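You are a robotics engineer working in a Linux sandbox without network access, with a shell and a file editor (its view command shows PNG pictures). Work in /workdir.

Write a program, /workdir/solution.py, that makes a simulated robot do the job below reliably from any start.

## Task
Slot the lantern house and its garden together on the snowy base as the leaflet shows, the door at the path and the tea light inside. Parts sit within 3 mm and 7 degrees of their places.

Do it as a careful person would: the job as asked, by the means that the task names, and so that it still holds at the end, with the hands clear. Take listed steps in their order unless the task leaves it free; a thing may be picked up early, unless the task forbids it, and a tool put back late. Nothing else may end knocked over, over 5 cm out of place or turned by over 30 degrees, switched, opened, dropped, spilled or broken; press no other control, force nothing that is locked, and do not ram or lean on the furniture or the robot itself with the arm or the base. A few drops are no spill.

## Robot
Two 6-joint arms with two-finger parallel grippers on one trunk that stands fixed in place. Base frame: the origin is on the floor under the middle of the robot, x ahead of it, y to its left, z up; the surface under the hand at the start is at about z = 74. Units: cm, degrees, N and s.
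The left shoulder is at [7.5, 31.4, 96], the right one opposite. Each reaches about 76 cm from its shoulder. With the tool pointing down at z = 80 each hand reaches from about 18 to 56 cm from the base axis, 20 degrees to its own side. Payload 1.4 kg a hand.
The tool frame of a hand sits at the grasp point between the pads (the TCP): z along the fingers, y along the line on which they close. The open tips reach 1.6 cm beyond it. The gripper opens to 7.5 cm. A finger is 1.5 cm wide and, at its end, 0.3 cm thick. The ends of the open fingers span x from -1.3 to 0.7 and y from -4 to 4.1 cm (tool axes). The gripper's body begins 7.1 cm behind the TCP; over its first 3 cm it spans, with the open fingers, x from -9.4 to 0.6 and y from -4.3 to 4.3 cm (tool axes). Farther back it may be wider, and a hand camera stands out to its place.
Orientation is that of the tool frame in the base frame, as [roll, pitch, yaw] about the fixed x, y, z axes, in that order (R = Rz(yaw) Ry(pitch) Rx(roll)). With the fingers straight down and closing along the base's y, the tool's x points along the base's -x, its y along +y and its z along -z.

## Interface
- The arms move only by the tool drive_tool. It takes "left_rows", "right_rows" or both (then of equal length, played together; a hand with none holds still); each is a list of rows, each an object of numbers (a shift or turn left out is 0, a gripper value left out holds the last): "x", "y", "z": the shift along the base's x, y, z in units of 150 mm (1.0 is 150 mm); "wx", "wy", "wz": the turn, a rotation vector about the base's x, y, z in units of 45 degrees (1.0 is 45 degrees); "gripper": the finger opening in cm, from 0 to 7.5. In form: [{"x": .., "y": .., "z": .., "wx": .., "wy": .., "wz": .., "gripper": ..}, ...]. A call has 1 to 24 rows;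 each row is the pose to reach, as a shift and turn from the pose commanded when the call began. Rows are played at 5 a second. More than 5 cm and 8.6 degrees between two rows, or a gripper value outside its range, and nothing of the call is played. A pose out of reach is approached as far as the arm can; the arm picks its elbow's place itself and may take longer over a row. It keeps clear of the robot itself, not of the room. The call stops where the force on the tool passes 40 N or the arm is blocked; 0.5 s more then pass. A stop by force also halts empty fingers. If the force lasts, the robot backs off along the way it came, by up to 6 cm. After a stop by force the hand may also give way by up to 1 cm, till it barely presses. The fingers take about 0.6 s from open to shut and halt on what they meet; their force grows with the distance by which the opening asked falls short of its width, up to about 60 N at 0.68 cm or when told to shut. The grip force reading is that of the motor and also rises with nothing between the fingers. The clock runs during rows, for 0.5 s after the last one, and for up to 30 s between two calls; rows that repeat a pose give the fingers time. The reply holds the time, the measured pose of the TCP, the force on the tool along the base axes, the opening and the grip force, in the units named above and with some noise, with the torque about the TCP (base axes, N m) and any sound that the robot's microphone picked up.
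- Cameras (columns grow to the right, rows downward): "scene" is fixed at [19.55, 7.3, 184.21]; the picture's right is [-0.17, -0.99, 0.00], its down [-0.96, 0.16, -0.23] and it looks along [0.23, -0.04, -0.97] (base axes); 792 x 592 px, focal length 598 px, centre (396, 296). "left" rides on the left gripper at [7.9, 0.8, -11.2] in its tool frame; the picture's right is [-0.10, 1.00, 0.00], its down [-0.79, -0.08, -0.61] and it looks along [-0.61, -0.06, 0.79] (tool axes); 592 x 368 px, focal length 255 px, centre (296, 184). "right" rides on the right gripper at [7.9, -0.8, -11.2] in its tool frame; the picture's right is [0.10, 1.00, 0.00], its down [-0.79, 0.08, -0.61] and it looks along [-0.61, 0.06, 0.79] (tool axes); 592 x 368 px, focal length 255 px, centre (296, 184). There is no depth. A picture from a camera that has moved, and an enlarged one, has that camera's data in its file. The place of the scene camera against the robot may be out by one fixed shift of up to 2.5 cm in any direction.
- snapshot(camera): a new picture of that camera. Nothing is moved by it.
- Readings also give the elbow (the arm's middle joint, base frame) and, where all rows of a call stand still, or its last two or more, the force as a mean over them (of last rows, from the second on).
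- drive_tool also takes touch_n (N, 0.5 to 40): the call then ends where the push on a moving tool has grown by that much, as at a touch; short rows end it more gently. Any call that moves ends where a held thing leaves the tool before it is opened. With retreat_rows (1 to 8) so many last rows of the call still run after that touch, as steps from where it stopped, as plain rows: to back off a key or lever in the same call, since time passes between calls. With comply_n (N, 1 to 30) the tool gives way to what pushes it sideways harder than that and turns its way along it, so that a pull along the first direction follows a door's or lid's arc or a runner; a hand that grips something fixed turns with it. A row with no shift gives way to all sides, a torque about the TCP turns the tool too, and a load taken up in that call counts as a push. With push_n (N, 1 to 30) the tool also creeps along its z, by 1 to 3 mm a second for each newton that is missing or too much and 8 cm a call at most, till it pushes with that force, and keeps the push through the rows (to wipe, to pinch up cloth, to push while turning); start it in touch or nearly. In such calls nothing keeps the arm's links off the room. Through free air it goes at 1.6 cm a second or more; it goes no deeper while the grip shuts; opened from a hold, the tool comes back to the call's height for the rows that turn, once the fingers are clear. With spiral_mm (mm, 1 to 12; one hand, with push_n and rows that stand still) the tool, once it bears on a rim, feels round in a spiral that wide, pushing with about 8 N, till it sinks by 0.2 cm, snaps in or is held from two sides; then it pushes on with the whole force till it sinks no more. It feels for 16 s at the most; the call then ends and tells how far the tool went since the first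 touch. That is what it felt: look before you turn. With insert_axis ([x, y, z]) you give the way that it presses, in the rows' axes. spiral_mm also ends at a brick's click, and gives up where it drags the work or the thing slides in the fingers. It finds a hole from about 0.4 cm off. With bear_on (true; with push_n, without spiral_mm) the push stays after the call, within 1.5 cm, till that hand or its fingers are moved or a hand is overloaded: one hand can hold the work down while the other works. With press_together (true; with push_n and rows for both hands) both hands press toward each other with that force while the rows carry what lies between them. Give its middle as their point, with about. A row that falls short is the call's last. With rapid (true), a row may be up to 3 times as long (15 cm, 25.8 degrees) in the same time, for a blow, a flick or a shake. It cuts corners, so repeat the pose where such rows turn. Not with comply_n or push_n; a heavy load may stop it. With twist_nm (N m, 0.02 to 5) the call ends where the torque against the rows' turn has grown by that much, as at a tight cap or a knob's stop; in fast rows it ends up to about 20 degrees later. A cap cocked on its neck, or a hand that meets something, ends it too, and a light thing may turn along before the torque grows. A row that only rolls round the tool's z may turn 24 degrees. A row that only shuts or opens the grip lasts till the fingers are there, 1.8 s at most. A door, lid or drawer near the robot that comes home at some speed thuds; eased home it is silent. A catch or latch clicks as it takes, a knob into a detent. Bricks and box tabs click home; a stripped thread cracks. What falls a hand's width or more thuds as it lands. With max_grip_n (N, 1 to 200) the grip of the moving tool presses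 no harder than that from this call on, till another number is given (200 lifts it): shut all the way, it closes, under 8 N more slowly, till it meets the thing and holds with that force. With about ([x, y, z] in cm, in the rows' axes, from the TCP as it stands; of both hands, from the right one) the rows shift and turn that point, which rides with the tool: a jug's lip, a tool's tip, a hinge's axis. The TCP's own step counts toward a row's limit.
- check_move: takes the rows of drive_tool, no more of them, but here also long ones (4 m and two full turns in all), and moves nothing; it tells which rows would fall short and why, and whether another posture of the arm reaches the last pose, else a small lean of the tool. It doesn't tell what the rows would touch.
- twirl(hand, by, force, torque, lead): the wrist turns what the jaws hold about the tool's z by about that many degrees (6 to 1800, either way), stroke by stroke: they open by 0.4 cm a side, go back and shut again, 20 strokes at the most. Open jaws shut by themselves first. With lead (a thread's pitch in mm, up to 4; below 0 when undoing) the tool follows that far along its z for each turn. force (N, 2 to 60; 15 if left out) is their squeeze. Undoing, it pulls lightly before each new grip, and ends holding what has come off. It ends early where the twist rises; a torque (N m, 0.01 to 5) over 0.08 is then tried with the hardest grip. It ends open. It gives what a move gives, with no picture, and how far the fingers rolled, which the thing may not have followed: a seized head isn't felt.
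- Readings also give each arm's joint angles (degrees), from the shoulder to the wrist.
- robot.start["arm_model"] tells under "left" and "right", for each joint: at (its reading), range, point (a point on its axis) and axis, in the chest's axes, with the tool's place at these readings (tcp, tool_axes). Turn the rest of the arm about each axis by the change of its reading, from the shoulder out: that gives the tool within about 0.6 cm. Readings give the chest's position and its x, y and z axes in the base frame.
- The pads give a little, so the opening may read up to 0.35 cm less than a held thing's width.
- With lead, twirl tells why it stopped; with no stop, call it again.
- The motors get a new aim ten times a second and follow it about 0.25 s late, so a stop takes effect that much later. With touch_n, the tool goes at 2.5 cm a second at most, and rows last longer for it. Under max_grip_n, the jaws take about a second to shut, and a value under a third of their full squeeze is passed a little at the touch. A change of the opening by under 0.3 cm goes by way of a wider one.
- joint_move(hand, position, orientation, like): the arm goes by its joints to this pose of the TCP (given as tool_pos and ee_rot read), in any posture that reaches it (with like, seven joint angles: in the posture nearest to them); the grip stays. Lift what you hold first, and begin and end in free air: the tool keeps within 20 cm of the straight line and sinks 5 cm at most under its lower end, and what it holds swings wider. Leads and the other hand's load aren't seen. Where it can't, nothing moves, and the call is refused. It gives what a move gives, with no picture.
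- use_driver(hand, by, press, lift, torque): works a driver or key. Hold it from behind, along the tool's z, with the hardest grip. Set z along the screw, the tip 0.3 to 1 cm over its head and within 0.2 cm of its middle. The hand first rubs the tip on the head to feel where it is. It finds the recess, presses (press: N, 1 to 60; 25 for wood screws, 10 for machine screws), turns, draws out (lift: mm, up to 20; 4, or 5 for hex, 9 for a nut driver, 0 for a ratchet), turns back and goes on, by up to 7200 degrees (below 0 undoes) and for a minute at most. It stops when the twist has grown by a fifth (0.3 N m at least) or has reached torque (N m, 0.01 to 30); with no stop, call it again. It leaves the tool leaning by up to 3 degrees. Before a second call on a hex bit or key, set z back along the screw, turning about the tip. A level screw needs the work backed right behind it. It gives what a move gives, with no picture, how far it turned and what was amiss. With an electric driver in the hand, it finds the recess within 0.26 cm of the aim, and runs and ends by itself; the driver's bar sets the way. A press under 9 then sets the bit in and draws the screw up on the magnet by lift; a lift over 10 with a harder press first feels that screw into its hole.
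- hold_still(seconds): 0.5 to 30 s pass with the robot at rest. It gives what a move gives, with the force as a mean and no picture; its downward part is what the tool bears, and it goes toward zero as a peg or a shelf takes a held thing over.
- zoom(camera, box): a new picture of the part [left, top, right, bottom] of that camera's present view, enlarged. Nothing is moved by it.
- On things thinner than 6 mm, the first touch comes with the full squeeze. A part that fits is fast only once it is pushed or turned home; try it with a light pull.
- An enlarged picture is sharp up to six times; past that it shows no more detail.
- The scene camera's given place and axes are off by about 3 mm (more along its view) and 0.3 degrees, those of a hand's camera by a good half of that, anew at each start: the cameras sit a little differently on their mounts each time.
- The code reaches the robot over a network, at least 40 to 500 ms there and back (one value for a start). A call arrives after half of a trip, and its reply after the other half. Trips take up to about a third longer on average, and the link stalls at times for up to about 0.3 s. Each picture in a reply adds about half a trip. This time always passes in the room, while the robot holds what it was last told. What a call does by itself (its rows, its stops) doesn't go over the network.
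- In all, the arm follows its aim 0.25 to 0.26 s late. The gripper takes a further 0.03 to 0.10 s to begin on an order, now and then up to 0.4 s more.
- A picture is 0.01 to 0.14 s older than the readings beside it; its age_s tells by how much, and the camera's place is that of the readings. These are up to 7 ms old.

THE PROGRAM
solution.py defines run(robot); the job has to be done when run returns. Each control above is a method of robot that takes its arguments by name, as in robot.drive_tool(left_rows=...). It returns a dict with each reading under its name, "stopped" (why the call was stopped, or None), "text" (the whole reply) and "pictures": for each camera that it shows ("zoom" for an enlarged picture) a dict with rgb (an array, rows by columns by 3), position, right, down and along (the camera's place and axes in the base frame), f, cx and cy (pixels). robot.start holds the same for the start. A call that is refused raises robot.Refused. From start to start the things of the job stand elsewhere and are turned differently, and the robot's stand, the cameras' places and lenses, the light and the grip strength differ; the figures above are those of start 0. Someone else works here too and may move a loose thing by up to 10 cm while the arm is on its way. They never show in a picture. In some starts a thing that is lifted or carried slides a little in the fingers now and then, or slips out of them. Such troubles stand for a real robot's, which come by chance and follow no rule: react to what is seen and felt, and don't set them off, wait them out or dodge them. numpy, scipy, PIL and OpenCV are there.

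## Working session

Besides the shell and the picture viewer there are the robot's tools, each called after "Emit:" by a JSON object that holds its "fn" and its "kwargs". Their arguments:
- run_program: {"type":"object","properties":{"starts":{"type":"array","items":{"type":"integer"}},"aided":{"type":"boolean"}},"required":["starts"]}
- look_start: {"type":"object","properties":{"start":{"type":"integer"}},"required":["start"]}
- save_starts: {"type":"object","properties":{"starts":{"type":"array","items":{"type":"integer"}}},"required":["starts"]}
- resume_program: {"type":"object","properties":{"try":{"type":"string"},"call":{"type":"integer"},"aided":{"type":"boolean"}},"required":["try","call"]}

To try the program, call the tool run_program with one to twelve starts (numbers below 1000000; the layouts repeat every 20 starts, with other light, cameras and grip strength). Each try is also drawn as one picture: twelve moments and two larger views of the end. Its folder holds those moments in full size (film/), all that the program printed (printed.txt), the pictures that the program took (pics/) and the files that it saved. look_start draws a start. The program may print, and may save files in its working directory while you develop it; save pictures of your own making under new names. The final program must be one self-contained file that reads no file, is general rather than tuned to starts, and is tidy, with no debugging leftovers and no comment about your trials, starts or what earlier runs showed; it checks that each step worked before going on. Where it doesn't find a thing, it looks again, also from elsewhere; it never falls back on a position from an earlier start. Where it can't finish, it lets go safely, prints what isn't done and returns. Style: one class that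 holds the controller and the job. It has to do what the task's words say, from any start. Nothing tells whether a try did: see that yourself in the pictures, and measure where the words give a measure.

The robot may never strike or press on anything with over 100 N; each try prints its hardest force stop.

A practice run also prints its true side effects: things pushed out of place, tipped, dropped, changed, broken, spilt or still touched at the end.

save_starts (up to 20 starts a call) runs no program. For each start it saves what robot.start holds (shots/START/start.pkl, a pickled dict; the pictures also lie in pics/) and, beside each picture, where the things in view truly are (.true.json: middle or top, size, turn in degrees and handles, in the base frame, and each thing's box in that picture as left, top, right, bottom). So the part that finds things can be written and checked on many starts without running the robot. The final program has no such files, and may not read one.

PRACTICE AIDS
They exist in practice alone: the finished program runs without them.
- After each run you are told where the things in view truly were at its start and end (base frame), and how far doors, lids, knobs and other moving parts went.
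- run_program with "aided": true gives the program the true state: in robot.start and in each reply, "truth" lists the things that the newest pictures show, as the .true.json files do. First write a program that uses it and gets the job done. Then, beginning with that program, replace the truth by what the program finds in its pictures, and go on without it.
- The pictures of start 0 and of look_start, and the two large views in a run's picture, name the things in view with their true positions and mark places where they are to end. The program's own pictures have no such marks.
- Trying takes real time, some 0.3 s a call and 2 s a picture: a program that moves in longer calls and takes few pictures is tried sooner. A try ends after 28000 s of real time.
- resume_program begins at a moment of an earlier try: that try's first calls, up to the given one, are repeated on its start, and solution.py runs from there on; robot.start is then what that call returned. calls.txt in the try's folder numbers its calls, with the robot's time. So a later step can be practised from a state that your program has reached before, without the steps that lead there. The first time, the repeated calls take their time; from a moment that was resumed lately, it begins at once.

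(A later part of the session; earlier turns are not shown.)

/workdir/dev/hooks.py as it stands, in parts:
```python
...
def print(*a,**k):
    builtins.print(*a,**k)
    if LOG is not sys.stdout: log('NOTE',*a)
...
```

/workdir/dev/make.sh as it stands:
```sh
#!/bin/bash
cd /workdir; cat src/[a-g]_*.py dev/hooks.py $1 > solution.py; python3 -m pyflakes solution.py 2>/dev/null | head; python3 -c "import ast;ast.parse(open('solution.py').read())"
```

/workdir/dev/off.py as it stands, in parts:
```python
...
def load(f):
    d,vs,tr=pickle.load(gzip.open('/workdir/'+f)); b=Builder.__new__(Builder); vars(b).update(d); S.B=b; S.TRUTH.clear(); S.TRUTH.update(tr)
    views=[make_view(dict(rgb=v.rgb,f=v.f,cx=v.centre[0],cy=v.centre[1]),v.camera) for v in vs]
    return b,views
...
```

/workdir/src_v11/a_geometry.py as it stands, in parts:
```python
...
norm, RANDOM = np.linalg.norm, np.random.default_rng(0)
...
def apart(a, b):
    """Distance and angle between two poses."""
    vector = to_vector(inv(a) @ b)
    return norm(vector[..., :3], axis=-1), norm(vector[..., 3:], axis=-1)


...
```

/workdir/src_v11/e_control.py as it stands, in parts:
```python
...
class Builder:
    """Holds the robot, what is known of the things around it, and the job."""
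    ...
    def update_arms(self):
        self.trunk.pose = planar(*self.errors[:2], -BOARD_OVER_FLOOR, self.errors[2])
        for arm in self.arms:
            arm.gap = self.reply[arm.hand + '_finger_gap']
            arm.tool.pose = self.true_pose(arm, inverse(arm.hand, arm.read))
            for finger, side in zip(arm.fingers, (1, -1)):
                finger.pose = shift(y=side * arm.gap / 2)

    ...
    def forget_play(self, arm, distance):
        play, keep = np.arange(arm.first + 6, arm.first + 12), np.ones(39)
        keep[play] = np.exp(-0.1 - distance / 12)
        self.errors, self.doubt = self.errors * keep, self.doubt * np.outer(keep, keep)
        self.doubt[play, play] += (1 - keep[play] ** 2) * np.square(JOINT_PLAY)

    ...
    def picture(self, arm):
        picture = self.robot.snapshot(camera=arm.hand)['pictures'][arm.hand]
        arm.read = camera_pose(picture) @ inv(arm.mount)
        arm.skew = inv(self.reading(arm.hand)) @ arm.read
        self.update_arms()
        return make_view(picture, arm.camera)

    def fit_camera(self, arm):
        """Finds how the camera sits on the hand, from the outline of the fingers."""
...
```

```bash
cd /workdir; cat > dev/ends.py <<'EOF'
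"""stdin: one line per start: number, then name x y z yaw; ...  -> misses in the base's frame"""
import sys, numpy as np
E={'L':[(0,2.5,2.6,None)],'D':[(0,-.3,3.2,0)],'W':[(0,5.3,3.2,0)],'G':[(-3.6,2.5,5.5,90),(3.6,2.5,5.5,90)],'R':[(0,2.5,8.9,0)],'C':[(2,2.5,11.5,0)],
   'T':[(-8.3,3.5,3.8,0),(8.3,-1.2,3.8,0)],'P':[(-8.3,3.5,5.0,90),(8.3,-1.2,5.0,90)],'F':[(-5.2,-5.8,1.85,0)],'S':[(3,-5.6,3.1,0)]}
for line in sys.stdin:
    if not line.strip(): continue
    n,rest=line.split(':'); items=[r.split() for r in rest.split(';')]
    b=np.array(items[0][1:],float); c,s=np.cos(np.radians(b[3])),np.sin(np.radians(b[3])); out=[]
    for k,*v in items[1:]:
        v=np.array(v,float); d=v[:3]-b[:3]; p=np.array([c*d[0]+s*d[1],-s*d[0]+c*d[1],d[2]])
        e=min(E[k],key=lambda e:np.linalg.norm(p-e[:3])); per=360 if k in 'RS' else 180
        out.append((np.linalg.norm(p-e[:3])*10,0 if e[3] is None else abs((v[3]-b[3]-e[3]+per/2)%per-per/2),k))
    print(n,len(out),'parts; worst %.1f mm (%s),'%(max(out)[0],max(out)[2]),'worst turn %.0f'%max(o[1] for o in out))
EOF
python3 dev/ends.py <<'EOF'
200:B 41.5 10.3 76.2 135;L 39.8 8.5 78.8 68;D 41.7 10.5 79.4 135;W 37.8 6.6 79.4 135;G 42.3 6.0 81.7 45;G 37.2 11.1 81.7 45;R 39.8 8.6 85.1 135;C 38.4 10.0 87.7 -45;T 36.5 17.0 80.0 135;P 36.5 17.0 81.2 45;T 44.9 2.0 80.0 -45;P 44.9 2.0 81.2 45;F 49.3 10.8 78.1 135;S 43.3 16.4 79.3 135
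201:B 36.8 2.5 76.2 119;L 34.7 1.2 78.8 61;D 37.1 2.6 79.4 -61;W 32.3 -0.1 79.4 -61;G 36.5 -1.9 81.7 29;G 33.0 4.4 81.7 29;R 34.7 1.2 85.1 119;C 33.7 3.0 87.7 -61;T 33.8 10.4 80.0 -61;P 33.8 10.4 81.2 29;T 37.9 -6.5 80.0 -61;P 37.9 -6.4 81.2 29;F 44.4 0.8 78.1 -61;S 40.2 7.8 79.3 119
202:B 34.1 2.5 76.2 136;D 34.3 2.8 79.4 -44;W 30.4 -1.2 79.4 -44;G 34.9 -1.8 81.7 46;G 29.7 3.3 81.7 46;R 32.4 0.7 85.1 136;C 31.0 2.1 87.7 136;T 28.9 9.2 80.0 -44;P 28.9 9.2 81.2 46;T 37.5 -5.7 80.0 -44;P 37.5 -5.7 81.2 46;F 41.8 3.1 78.1 -44;S 35.8 8.6 79.3 136
203:B 36.5 2.0 76.2 150;L 35.3 -0.2 78.8 33;D 36.7 2.3 79.4 -30;W 34.0 -2.6 79.4 -30;G 38.5 -2.0 81.7 60;G 32.2 1.7 81.7 60;R 35.3 -0.1 85.2 150;C 33.5 0.9 87.7 150;T 30.0 7.2 80.0 150;P 30.0 7.2 81.2 60;T 42.0 -5.1 80.0 -30;P 42.0 -5.1 81.2 60;F 43.9 4.5 78.1 150;S 36.7 8.4 79.3 150
204:B 39.6 7.8 76.2 119;L 37.4 6.5 78.8 -123;D 39.9 7.9 79.4 -62;W 34.9 5.2 79.4 118;G 39.1 3.4 81.7 28;G 35.7 9.7 81.7 28;R 37.4 6.6 85.1 118;C 36.5 8.3 87.7 -62;T 36.7 15.7 80.0 119;P 36.7 15.7 81.2 29;T 40.5 -1.2 80.0 -61;P 40.5 -1.2 81.2 29;F 47.2 6.0 78.1 119;S 43.1 13.1 79.3 119
205:B 41.3 7.2 76.2 120;D 41.6 7.4 79.4 -61;W 36.7 4.6 79.4 119;G 40.9 2.8 81.7 30;G 37.4 9.1 81.7 30;R 39.2 5.9 85.2 119;C 38.3 7.6 87.7 119;T 38.2 15.0 80.0 120;P 38.2 15.0 81.2 30;T 42.4 -1.7 80.0 -60;P 42.4 -1.7 81.2 30;F 48.9 5.5 78.1 119;S 44.7 12.6 79.3 120
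206:B 36.1 4.7 76.2 -14;L 36.7 7.1 78.8 71;D 36.1 4.4 79.4 166;W 37.5 9.8 79.4 -14;G 33.3 8.0 81.7 76;G 40.3 6.2 81.7 76;R 36.9 7.1 85.1 -14;C 38.8 6.6 87.7 166;T 43.9 1.4 80.0 166;P 43.9 1.5 81.2 76;T 29.0 10.2 80.0 -14;P 29.0 10.2 81.2 76;F 29.7 0.3 78.1 166;S 37.6 -1.5 79.3 -15
207:B 35.4 12.0 76.2 75;D 35.7 12.0 79.4 75;W 30.3 13.4 79.4 75;G 32.0 9.2 81.7 -15;G 33.9 16.2 81.7 -15;R 33.0 12.7 85.1 75;C 33.5 14.7 87.7 -105;T 38.8 19.7 80.0 -105;P 38.8 19.7 81.2 165;T 29.8 4.9 80.0 -105;P 29.8 4.9 81.2 165;F 39.6 5.4 78.1 75;S 41.6 13.4 79.3 75
208:B 40.6 17.0 76.2 -106;L 43.1 16.3 78.8 -62;D 40.3 17.1 79.4 75;W 45.7 15.6 79.4 75;G 43.9 19.8 81.7 -16;G 42.0 12.9 81.7 -15;R 43.0 16.4 85.1 -105;C 42.5 14.5 87.7 75;T 37.1 9.4 80.0 74;P 37.1 9.4 81.2 -16;T 46.2 24.0 80.0 -106;P 46.2 24.0 81.2 -16;F 36.4 23.6 78.1 -105;S 34.3 15.6 79.3 -106
209:B 45.5 8.0 76.2 139;L 43.9 6.1 78.8 126;D 45.6 8.2 79.4 -41;W 42.0 4.0 79.4 -41;G 46.5 3.7 81.7 49;G 41.1 8.5 81.7 50;R 43.7 6.2 85.2 139;C 42.3 7.4 87.7 -41;T 40.0 14.5 80.0 139;P 40.0 14.5 81.2 49;T 49.5 -0.1 80.0 -41;P 49.5 -0.1 81.2 49;F 53.2 9.0 78.1 -41;S 46.9 14.2 79.3 139
210:B 34.5 12.1 76.2 19;L 33.8 14.5 78.8 -31;D 34.6 11.8 79.4 -162;W 32.8 17.1 79.4 -162;G 30.3 13.3 81.7 -71;G 37.1 15.6 81.7 -71;R 33.7 14.5 85.1 19;C 35.6 15.1 87.7 -161;T 42.8 13.6 80.0 -161;P 42.7 13.6 81.2 109;T 25.5 12.8 80.0 -161;P 25.5 12.8 81.2 108;F 31.5 4.9 78.1 -161;S 39.2 7.8 79.3 18
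211:B 33.5 9.4 76.1 -170;L 33.8 7.0 78.7 -74;D 33.4 9.7 79.3 -170;W 34.3 4.2 79.3 -170;G 37.4 7.6 81.6 -81;G 30.3 6.4 81.6 -80;R 33.8 7.0 85.0 -170;C 31.9 6.7 87.6 -170;T 25.1 9.2 79.8 -170;P 25.0 9.2 81.0 100;T 42.2 7.4 80.0 -170;P 42.1 7.4 81.2 100;F 37.6 16.0 78.0 -170;S 29.5 14.4 79.1 -170
EOF
ls runs/040_start207; ls runs/040_start207/pics | wc -l; tail -5 runs/040_start207/calls.txt
```

```text
200 13 parts; worst 1.0 mm (C), worst turn 0
201 13 parts; worst 1.5 mm (P), worst turn 0
202 12 parts; worst 1.6 mm (T), worst turn 0
203 13 parts; worst 1.5 mm (W), worst turn 0
204 13 parts; worst 0.9 mm (T), worst turn 1
205 12 parts; worst 1.8 mm (C), worst turn 1
206 13 parts; worst 2.0 mm (R), worst turn 1
207 12 parts; worst 1.2 mm (C), worst turn 0
208 13 parts; worst 1.2 mm (C), worst turn 1
209 13 parts; worst 2.1 mm (R), worst turn 1
210 13 parts; worst 1.2 mm (L), worst turn 1
211 13 parts; worst 2.1 mm (P), worst turn 1
calls.txt
film
film.png
pics
printed.txt
solution.py
2478
2073 1975.4 s drive_tool
2074 1980.7 s drive_tool
2075 1980.8 s snapshot
2076 1981.1 s zoom
2077 1986.5 s drive_tool
```

View /workdir/runs/040_start207/film.png

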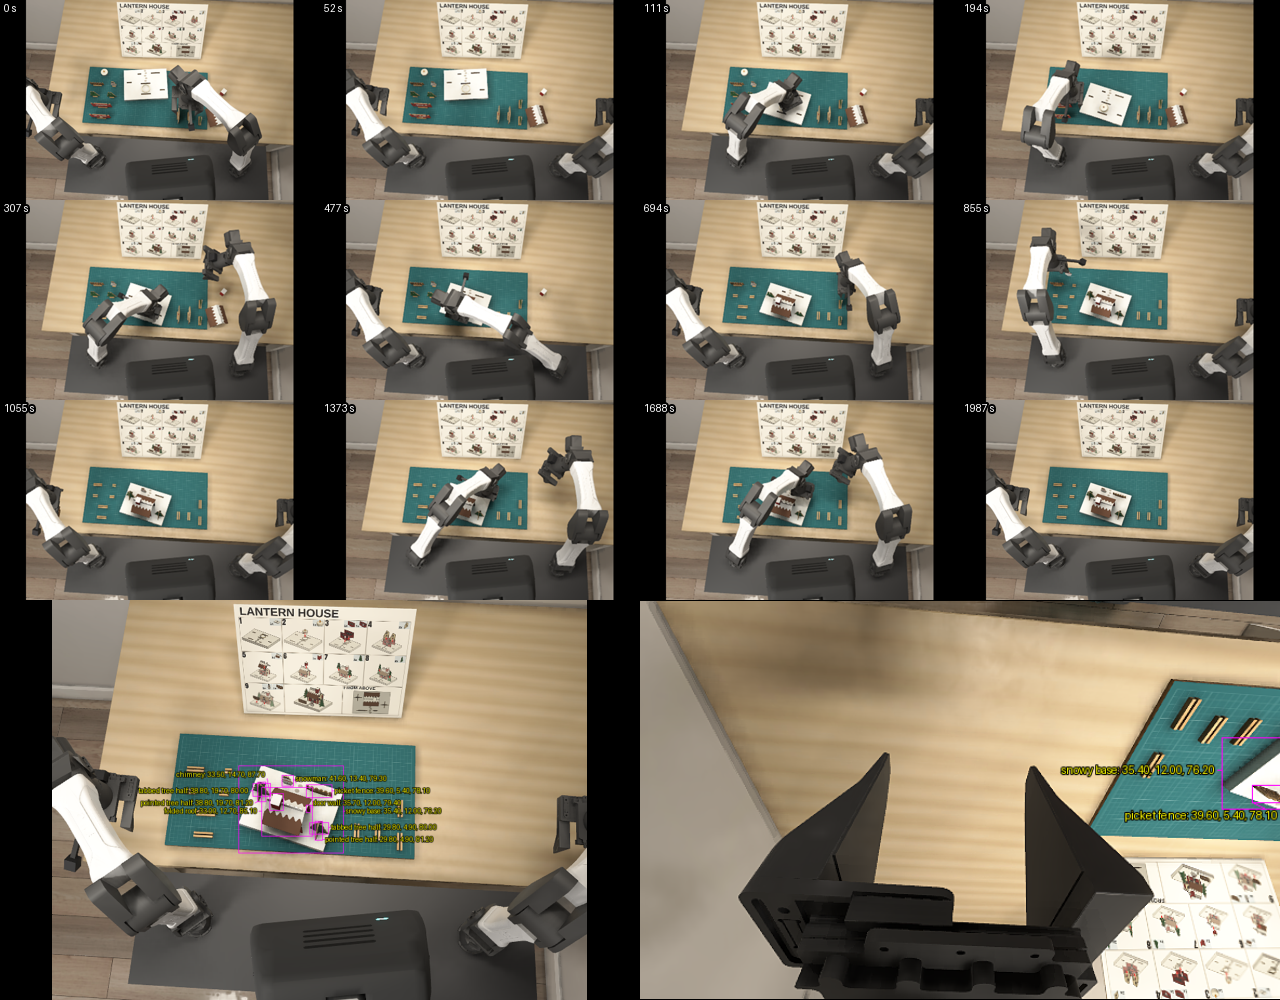

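```bash
cd /workdir; ls runs/040_start207/pics | sed -n '1,6p;900,960p' | tr '\n' ' '; sed -n '760,860p' runs/040_start207/calls.txt | awk '{printf "%s:%s:%s ",$1,$2,substr($4,1,2)}'; cat mont.py; cat runs/040_start207/pics/$(ls runs/040_start207/pics | grep json | sed -n 460p)
```

```text
000_left.json 000_left.png 000_right.json 000_right.png 000_scene.json 000_scene.png 1584_zoom.png 1586_left.json 1586_left.png 1587_zoom.json 1587_zoom.png 1588_right.json 1588_right.png 1589_zoom.json 1589_zoom.png 1591_left.json 1591_left.png 1592_zoom.json 1592_zoom.png 1593_right.json 1593_right.png 1594_zoom.json 1594_zoom.png 1599_left.json 1599_left.png 1600_zoom.json 1600_zoom.png 1601_right.json 1601_right.png 1602_zoom.json 1602_zoom.png 1604_left.json 1604_left.png 1605_zoom.json 1605_zoom.png 1606_right.json 1606_right.png 1607_zoom.json 1607_zoom.png 1609_left.json 1609_left.png 1610_zoom.json 1610_zoom.png 1611_right.json 1611_right.png 1612_zoom.json 1612_zoom.png 1614_left.json 1614_left.png 1615_zoom.json 1615_zoom.png 1616_right.json 1616_right.png 1617_zoom.json 1617_zoom.png 1619_left.json 1619_left.png 161_left.json 161_left.png 1620_zoom.json 1620_zoom.png 1621_right.json 1621_right.png 1622_zoom.json 1622_zoom.png 162_zoom.json 162_zoom.png 760:882.6:dr 761:884.0:dr 762:885.0:dr 763:887.0:dr 764:887.2:sn 765:887.5:zo 766:887.8:sn 767:888.0:zo 768:892.8:dr 769:894.6:dr 770:898.2:dr 771:901.9:dr 772:903.5:dr 773:904.4:dr 774:904.5:sn 775:904.8:zo 776:906.6:dr 777:907.6:dr 778:907.8:sn 779:908.0:zo 780:909.7:dr 781:909.9:sn 782:910.1:zo 783:911.8:dr 784:911.9:sn 785:912.2:zo 786:913.8:dr 787:914.0:sn 788:914.2:zo 789:915.9:dr 790:917.3:dr 791:917.5:sn 792:917.8:zo 793:919.7:dr 794:921.1:dr 795:922.8:dr 796:925.0:dr 797:928.7:dr 798:932.3:dr 799:934.1:dr 800:934.3:sn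 801:934.6:zo 802:936.4:dr 803:939.9:dr 804:940.9:dr 805:941.0:sn 806:941.4:zo 807:941.7:sn 808:942.0:zo 809:943.7:dr 810:943.9:sn 811:944.2:zo 812:944.5:sn 813:944.8:zo 814:946.5:dr 815:946.7:sn 816:947.0:zo 817:947.3:sn 818:947.6:zo 819:949.4:dr 820:949.5:sn 821:949.8:zo 822:950.2:sn 823:950.4:zo 824:952.3:dr 825:952.4:sn 826:952.7:zo 827:953.0:sn 828:953.3:zo 829:955.1:dr 830:956.4:dr 831:957.6:dr 832:958.5:dr 833:959.3:dr 834:959.5:sn 835:959.8:zo 836:960.1:sn 837:960.4:zo 838:962.2:dr 839:962.3:sn 840:962.6:zo 841:962.9:sn 842:963.2:zo 843:965.0:dr 844:965.1:sn 845:965.4:zo 846:965.8:sn 847:966.0:zo 848:967.8:dr 849:967.9:sn 850:968.2:zo 851:968.6:sn 852:968.8:zo 853:970.6:dr 854:970.7:sn 855:971.1:zo 856:971.4:sn 857:971.7:zo 858:973.4:dr 859:974.6:dr 860:975.4:dr import sys
from PIL import Image, ImageDraw
def mont(fs,out,cols=2,scale=1.0,label=True):
    ims=[Image.open(f).convert('RGB') if isinstance(f,str) else Image.fromarray(f) for f in fs]
    w=int(max(i.width for i in ims)*scale);h=int(max(i.height for i in ims)*scale)
    W=Image.new('RGB',(w*cols,h*((len(ims)+cols-1)//cols)))
    for i,im in enumerate(ims):
        if scale!=1: im=im.resize((int(im.width*scale),int(im.height*scale)),Image.LANCZOS)
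        if label and isinstance(fs[i],str): ImageDraw.Draw(im).text((3,3),fs[i].split('/')[-1],fill=(255,0,255))
        W.paste(im,((i%cols)*w,(i//cols)*h))
    W.save(out)
if __name__=='__main__':
    mont(sys.argv[4:],sys.argv[1],int(sys.argv[2]),float(sys.argv[3]))
{"position": [42.34, 14.91, 90.81], "right": [0.9587, -0.2843, -0.0044], "down": [-0.1903, -0.6529, 0.7332], "along": [-0.2113, -0.702, -0.6801], "f": 630.7, "cx": 292.3, "cy": 253.4, "age_s": 0.054}
```

```bash
cd /workdir/runs/040_start207/pics; python3 /workdir/mont.py /tmp/m.png 2 1.0 825_left.png 826_zoom.png 827_right.png 828_zoom.png 855_zoom.png 857_zoom.png; cd /workdir; bash dev/make.sh
```

```text
Traceback (most recent call last):
  File "/workdir/mont.py", line 13, in <module>
    mont(sys.argv[4:],sys.argv[1],int(sys.argv[2]),float(sys.argv[3]))
    ~~~~^^^^^^^^^^^^^^^^^^^^^^^^^^^^^^^^^^^^^^^^^^^^^^^^^^^^^^^^^^^^^^
  File "/workdir/mont.py", line 4, in mont
    ims=[Image.open(f).convert('RGB') if isinstance(f,str) else Image.fromarray(f) for f in fs]
         ~~~~~~~~~~^^^
FileNotFoundError: [Errno 2] No such file or directory: '825_left.png'
```

View /tmp/m.png

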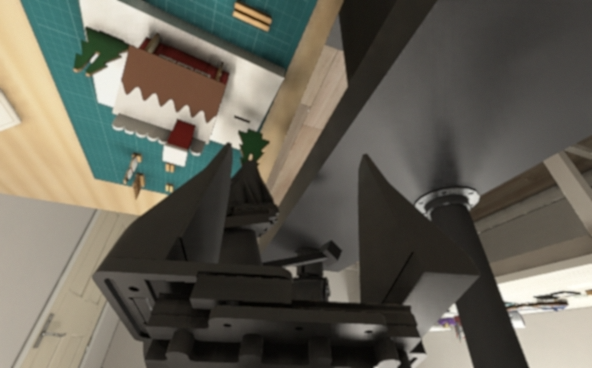

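```bash
cd /workdir/runs/040_start207/pics; ls 8[0-6]?_*.png | tr '\n' ' '; ls *.png | awk -F_ '{print $1}' | sort -n | awk 'NR%40==0' | tr '\n' ' '
```

```text
800_zoom.png 801_right.png 802_zoom.png 804_left.png 805_zoom.png 806_right.png 807_zoom.png 809_left.png 810_zoom.png 811_right.png 812_zoom.png 817_left.png 818_zoom.png 819_right.png 820_zoom.png 828_left.png 829_zoom.png 832_left.png 833_zoom.png 835_left.png 836_zoom.png 838_left.png 839_zoom.png 841_left.png 842_zoom.png 845_left.png 846_zoom.png 854_left.png 855_zoom.png 859_left.png 860_zoom.png 861_right.png 862_zoom.png 864_left.png 865_zoom.png 866_right.png 867_zoom.png 869_left.png 102 183 272 357 441 520 607 680 768 845 909 969 1035 1090 1147 1215 1274 1342 1398 1454 1523 1581 1647 1706 1775 1832 1887 1955 2011 2077 
```

```bash
cd /workdir/runs/040_start207/pics; ls 8[6-9]?_*.png 9[0-4]?_*.png | tr '\n' ' ';  python3 /workdir/mont.py /tmp/m207.png 2 1.0 864_left.png 865_zoom.png 866_right.png 867_zoom.png $(ls 9[0-4]?_zoom.png | sed -n 11,12p)
```

```text
860_zoom.png 861_right.png 862_zoom.png 864_left.png 865_zoom.png 866_right.png 867_zoom.png 869_left.png 870_zoom.png 871_right.png 872_zoom.png 875_left.png 876_zoom.png 877_right.png 878_zoom.png 880_left.png 881_zoom.png 882_right.png 883_zoom.png 889_left.png 890_zoom.png 891_right.png 892_zoom.png 894_left.png 895_zoom.png 896_right.png 897_zoom.png 899_left.png 900_zoom.png 901_right.png 902_zoom.png 904_left.png 905_zoom.png 906_right.png 907_zoom.png 909_left.png 910_zoom.png 911_right.png 912_zoom.png 917_left.png 918_zoom.png 919_right.png 920_zoom.png 922_left.png 923_zoom.png 924_right.png 925_zoom.png 930_left.png 931_zoom.png 932_right.png 933_zoom.png 935_left.png 936_zoom.png 937_right.png 938_zoom.png 940_left.png 941_zoom.png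 942_right.png 943_zoom.png 945_left.png 946_zoom.png 947_right.png 948_zoom.png 
```

View /tmp/m207.png

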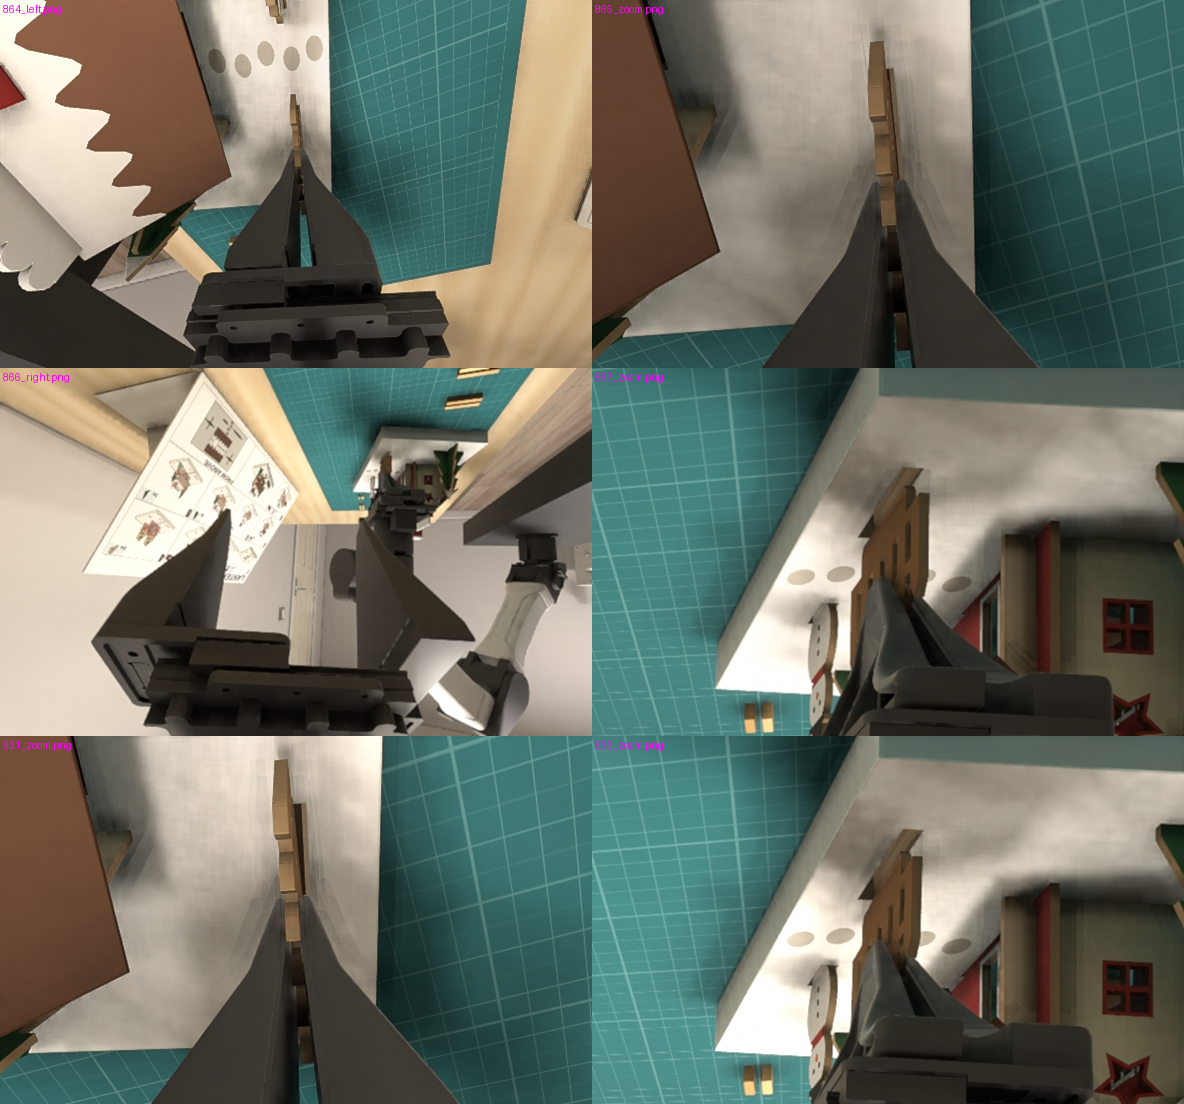

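Emit:
{"fn": "run_program", "kwargs": {"starts": [207,227,247], "aided": true}}

```text
start 207: the program ran to its end; ended at 1015 s after 846 calls; force stops 0; side effects: none; picture: runs/041_start207/film.png
truly, at the start (base frame, cm): snowy base middle [45.7, 12.8, 76.2], turned 96.0 degrees; battery tea light middle [51.3, 34.7, 76.6], turned 57.0 degrees; door wall middle [27.5, 33.5, 78.2], turned -90.0 degrees; window wall middle [33.0, 33.5, 78.2], turned -90.0 degrees; gable wall middle [30.5, -4.5, 79.5], turned 0.0 degrees; gable wall middle [30.5, -9.7, 79.5], turned 0.0 degrees; folded roof middle [31.5, -23.9, 77.9], turned -164.0 degrees; chimney middle [43.8, -26.7, 76.0], turned -129.0 degrees; tabbed tree half middle [38.5, 38.0, 78.8], turned -90.0 degrees; pointed tree half middle [28.5, -15.2, 79.0], turned 0.0 degrees; tabbed tree half middle [38.5, 29.5, 78.8], turned -90.0 degrees; pointed tree half middle [37.0, -15.2, 79.0], turned 0.0 degrees; picket fence middle [44.5, 37.5, 76.8], turned -90.0 degrees; snowman middle [44.5, 29.0, 78.1], turned -90.0 degrees; teal project board middle [39.5, 12.0, 74.9], turned -90.0 degrees
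truly, at the end (base frame, cm): snowy base middle [31.5, 10.0, 76.2], turned 90.0 degrees; battery tea light middle [28.9, 10.0, 78.8], turned -45.0 degrees; door wall middle [31.8, 10.0, 79.4], turned 90.0 degrees; window wall middle [26.2, 10.0, 79.4], turned 90.0 degrees; gable wall middle [29.0, 6.4, 81.7], turned 0.0 degrees; gable wall middle [29.0, 13.6, 81.7], turned 0.0 degrees; folded roof middle [29.0, 10.0, 85.2], turned 90.0 degrees; chimney middle [29.0, 12.0, 87.7], turned -90.0 degrees; tabbed tree half middle [32.7, 18.3, 80.0], turned 90.0 degrees; pointed tree half middle [32.6, 18.3, 81.2], turned -180.0 degrees; tabbed tree half middle [28.1, 1.7, 80.0], turned -90.0 degrees; pointed tree half middle [28.1, 1.7, 81.2], turned 0.0 degrees; picket fence middle [37.3, 4.8, 78.1], turned 90.0 degrees; snowman middle [37.1, 13.1, 79.3], turned 91.0 degrees
The lantern house and its garden are built.

start 227: the program ran to its end; ended at 886 s after 758 calls; force stops 0; side effects: none; picture: runs/041_start227/film.png
truly, at the start (base frame, cm): snowy base middle [45.7, 12.8, 76.2], turned 96.0 degrees; battery tea light middle [51.3, 34.7, 76.6], turned 57.0 degrees; door wall middle [27.5, 33.5, 78.2], turned -90.0 degrees; window wall middle [33.0, 33.5, 78.2], turned -90.0 degrees; gable wall middle [30.5, -4.5, 79.5], turned 0.0 degrees; gable wall middle [30.5, -9.7, 79.5], turned 0.0 degrees; folded roof middle [31.6, -23.9, 77.9], turned -164.0 degrees; chimney middle [43.8, -26.7, 76.0], turned -129.0 degrees; tabbed tree half middle [38.5, 38.0, 78.8], turned -90.0 degrees; pointed tree half middle [28.5, -15.2, 79.0], turned 0.0 degrees; tabbed tree half middle [38.5, 29.5, 78.8], turned -90.0 degrees; pointed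 tree half middle [37.0, -15.2, 79.0], turned 0.0 degrees; picket fence middle [44.5, 37.5, 76.8], turned -90.0 degrees; snowman middle [44.5, 29.0, 78.1], turned -90.0 degrees; teal project board middle [39.5, 12.0, 74.9], turned -90.0 degrees
truly, at the end (base frame, cm): snowy base middle [31.4, 10.0, 76.2], turned 91.0 degrees; battery tea light middle [28.9, 10.0, 78.8], turned 78.0 degrees; door wall middle [31.7, 10.1, 79.4], turned 91.0 degrees; window wall middle [26.1, 10.0, 79.4], turned 91.0 degrees; gable wall middle [28.9, 6.4, 81.7], turned 1.0 degrees; gable wall middle [28.8, 13.6, 81.7], turned 1.0 degrees; folded roof middle [28.9, 10.1, 85.1], turned 91.0 degrees; chimney middle [28.8, 12.1, 87.7], turned -89.0 degrees; tabbed tree half middle [32.5, 18.4, 80.0], turned 91.0 degrees; pointed tree half middle [32.5, 18.4, 81.2], turned -179.0 degrees; tabbed tree half middle [28.0, 1.7, 80.0], turned -89.0 degrees; pointed tree half middle [28.0, 1.7, 81.2], turned 1.0 degrees; picket fence middle [37.3, 4.9, 78.1], turned 91.0 degrees; snowman middle [36.9, 13.1, 79.3], turned 91.0 degrees
The lantern house and its garden are built.

start 247: the program ran to its end; ended at 1135 s after 930 calls; force stops 0; side effects: none; picture: runs/041_start247/film.png
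truly, at the start (base frame, cm): snowy base middle [45.7, 12.8, 76.2], turned 96.0 degrees; battery tea light middle [51.3, 34.7, 76.6], turned 57.0 degrees; door wall middle [27.5, 33.5, 78.2], turned -90.0 degrees; window wall middle [33.0, 33.5, 78.2], turned -90.0 degrees; gable wall middle [30.5, -4.5, 79.5], turned 0.0 degrees; gable wall middle [30.5, -9.7, 79.5], turned 0.0 degrees; folded roof middle [31.6, -23.9, 77.9], turned -164.0 degrees; chimney middle [43.8, -26.7, 76.0], turned -129.0 degrees; tabbed tree half middle [38.5, 38.0, 78.8], turned -90.0 degrees; pointed tree half middle [28.5, -15.2, 79.0], turned 0.0 degrees; tabbed tree half middle [38.5, 29.5, 78.8], turned -90.0 degrees; pointed tree half middle [37.0, -15.2, 79.0], turned 0.0 degrees; picket fence middle [44.5, 37.5, 76.8], turned -90.0 degrees; snowman middle [44.5, 29.0, 78.1], turned -90.0 degrees; teal project board middle [39.5, 12.0, 74.9], turned -90.0 degrees
truly, at the end (base frame, cm): snowy base middle [31.6, 10.3, 76.2], turned 90.0 degrees; battery tea light middle [29.0, 10.2, 78.8], turned 113.0 degrees; door wall middle [31.9, 10.3, 79.4], turned 90.0 degrees; window wall middle [26.3, 10.2, 79.4], turned 90.0 degrees; gable wall middle [29.1, 6.7, 81.7], turned 0.0 degrees; gable wall middle [29.1, 13.9, 81.7], turned 0.0 degrees; folded roof middle [29.1, 10.4, 85.1], turned 91.0 degrees; chimney middle [29.1, 12.4, 87.7], turned -89.0 degrees; tabbed tree half middle [32.7, 18.6, 80.0], turned -90.0 degrees; pointed tree half middle [32.7, 18.6, 81.2], turned -179.0 degrees; tabbed tree half middle [28.1, 2.0, 80.0], turned -90.0 degrees; pointed tree half middle [28.1, 2.0, 81.2], turned 0.0 degrees; picket fence middle [37.4, 5.1, 78.1], turned 90.0 degrees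; snowman middle [37.2, 13.3, 79.3], turned 90.0 degrees
the door wall slipped out of the fingers; looking round
the door wall was not found; looking round
The lantern house and its garden are built.
```

```bash
cd /workdir; export OMP_NUM_THREADS=1; ls runs/040_start207/pics/0[0-3]?_*.png | xargs -n1 basename | tr '\n' ' '; cat dev/off.py | sed -n 8,60p; cat > dev/replay.py <<'EOF'
import sys; sys.path.insert(0,'/workdir')
from dev.off import *
import json,glob
from PIL import Image
class Film:
    Refused=ValueError
    def __init__(s,run):
        s.d='/workdir/runs/%s/pics/'%run; s.n=0
        s.files={int(os.path.basename(f).split('_')[0]):f for f in glob.glob(s.d+'*.png')}
    def pic(s,f):
        p=json.load(open(f[:-3]+'json')); p['rgb']=np.array(Image.open(f).convert('RGB')); return p
    def snapshot(s,camera): return dict(pictures={camera:s.pic(s.files[s.n])})
    def zoom(s,camera,box): return dict(pictures={'zoom':s.pic(s.files[s.n+1])})
    def hand(s,n): return s.files[n].split('_')[-1][:-4] if n in s.files else None
def begin(run,start):
    F=Film(run); F.start=pickle.load(open('/workdir/shots/%d/start.pkl'%start,'rb')); S.TAP=F
    b=Builder(F); b.set_fingers=lambda *a:None
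    for a in b.arms:
        F.n=min(n for n in F.files if n and F.hand(n)==a.hand); b.fit_camera(a)
    return F,b
def at(F,b,n,gap=None):
    F.n=n; a=[a for a in b.arms if a.hand==F.hand(n)][0]
    if gap is not None: b.reply[a.hand+'_finger_gap']=gap
    old=a.read; b.picture(a); b.forget_play(a,apart(old,a.read)[0]); b.update_arms(); a.close_ups=[]; return a
EOF
```

```text
000_left.png 000_right.png 000_scene.png 008_left.png 009_zoom.png 013_right.png 014_zoom.png 018_left.png 019_zoom.png 020_zoom.png 021_zoom.png 022_zoom.png 023_zoom.png 027_right.png 028_zoom.png 030_zoom.png 034_left.png 038_right.png     views=[make_view(dict(rgb=v.rgb,f=v.f,cx=v.centre[0],cy=v.centre[1]),v.camera) for v in vs]
    return b,views
def armof(b,views): return [a for a in b.arms if a.camera is views[0].camera][0]
def loadl(f):
    """state before a look, plus its views"""
    d,hand,loose,points,reply,read,vs,tr,board=read_look('/workdir/'+f)
    b=unpack(d,None,reply); S.B=b; S.TRUTH.clear(); S.TRUTH.update(tr); S.BOARD.update(board)
    arm=[a for a in b.arms if a.hand==hand][0]; arm.read=read; b.update_arms()
    views=[make_view(dict(rgb=cv2.imdecode(v['rgb'],1),f=v['f'],cx=v['cx'],cy=v['cy']),arm.camera) for v in vs]
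    return b,arm,[b.parts[n] for n in loose],points,views
def show(b,views,out,k=1.5,want=None):
    th=b.things(); want=want or [t for t in th if t is not b.trunk and 'hand' not in t.name]
    cv2.imwrite(out,np.hstack([overlay(v,th,want,k) for v in views])[...,::-1])
```

Emit:
{"fn": "save_starts", "kwargs": {"starts": [207]}}

```text
shots/207: start.pkl, pics/000_scene.true.json, pics/000_right.true.json, pics/000_left.true.json
```

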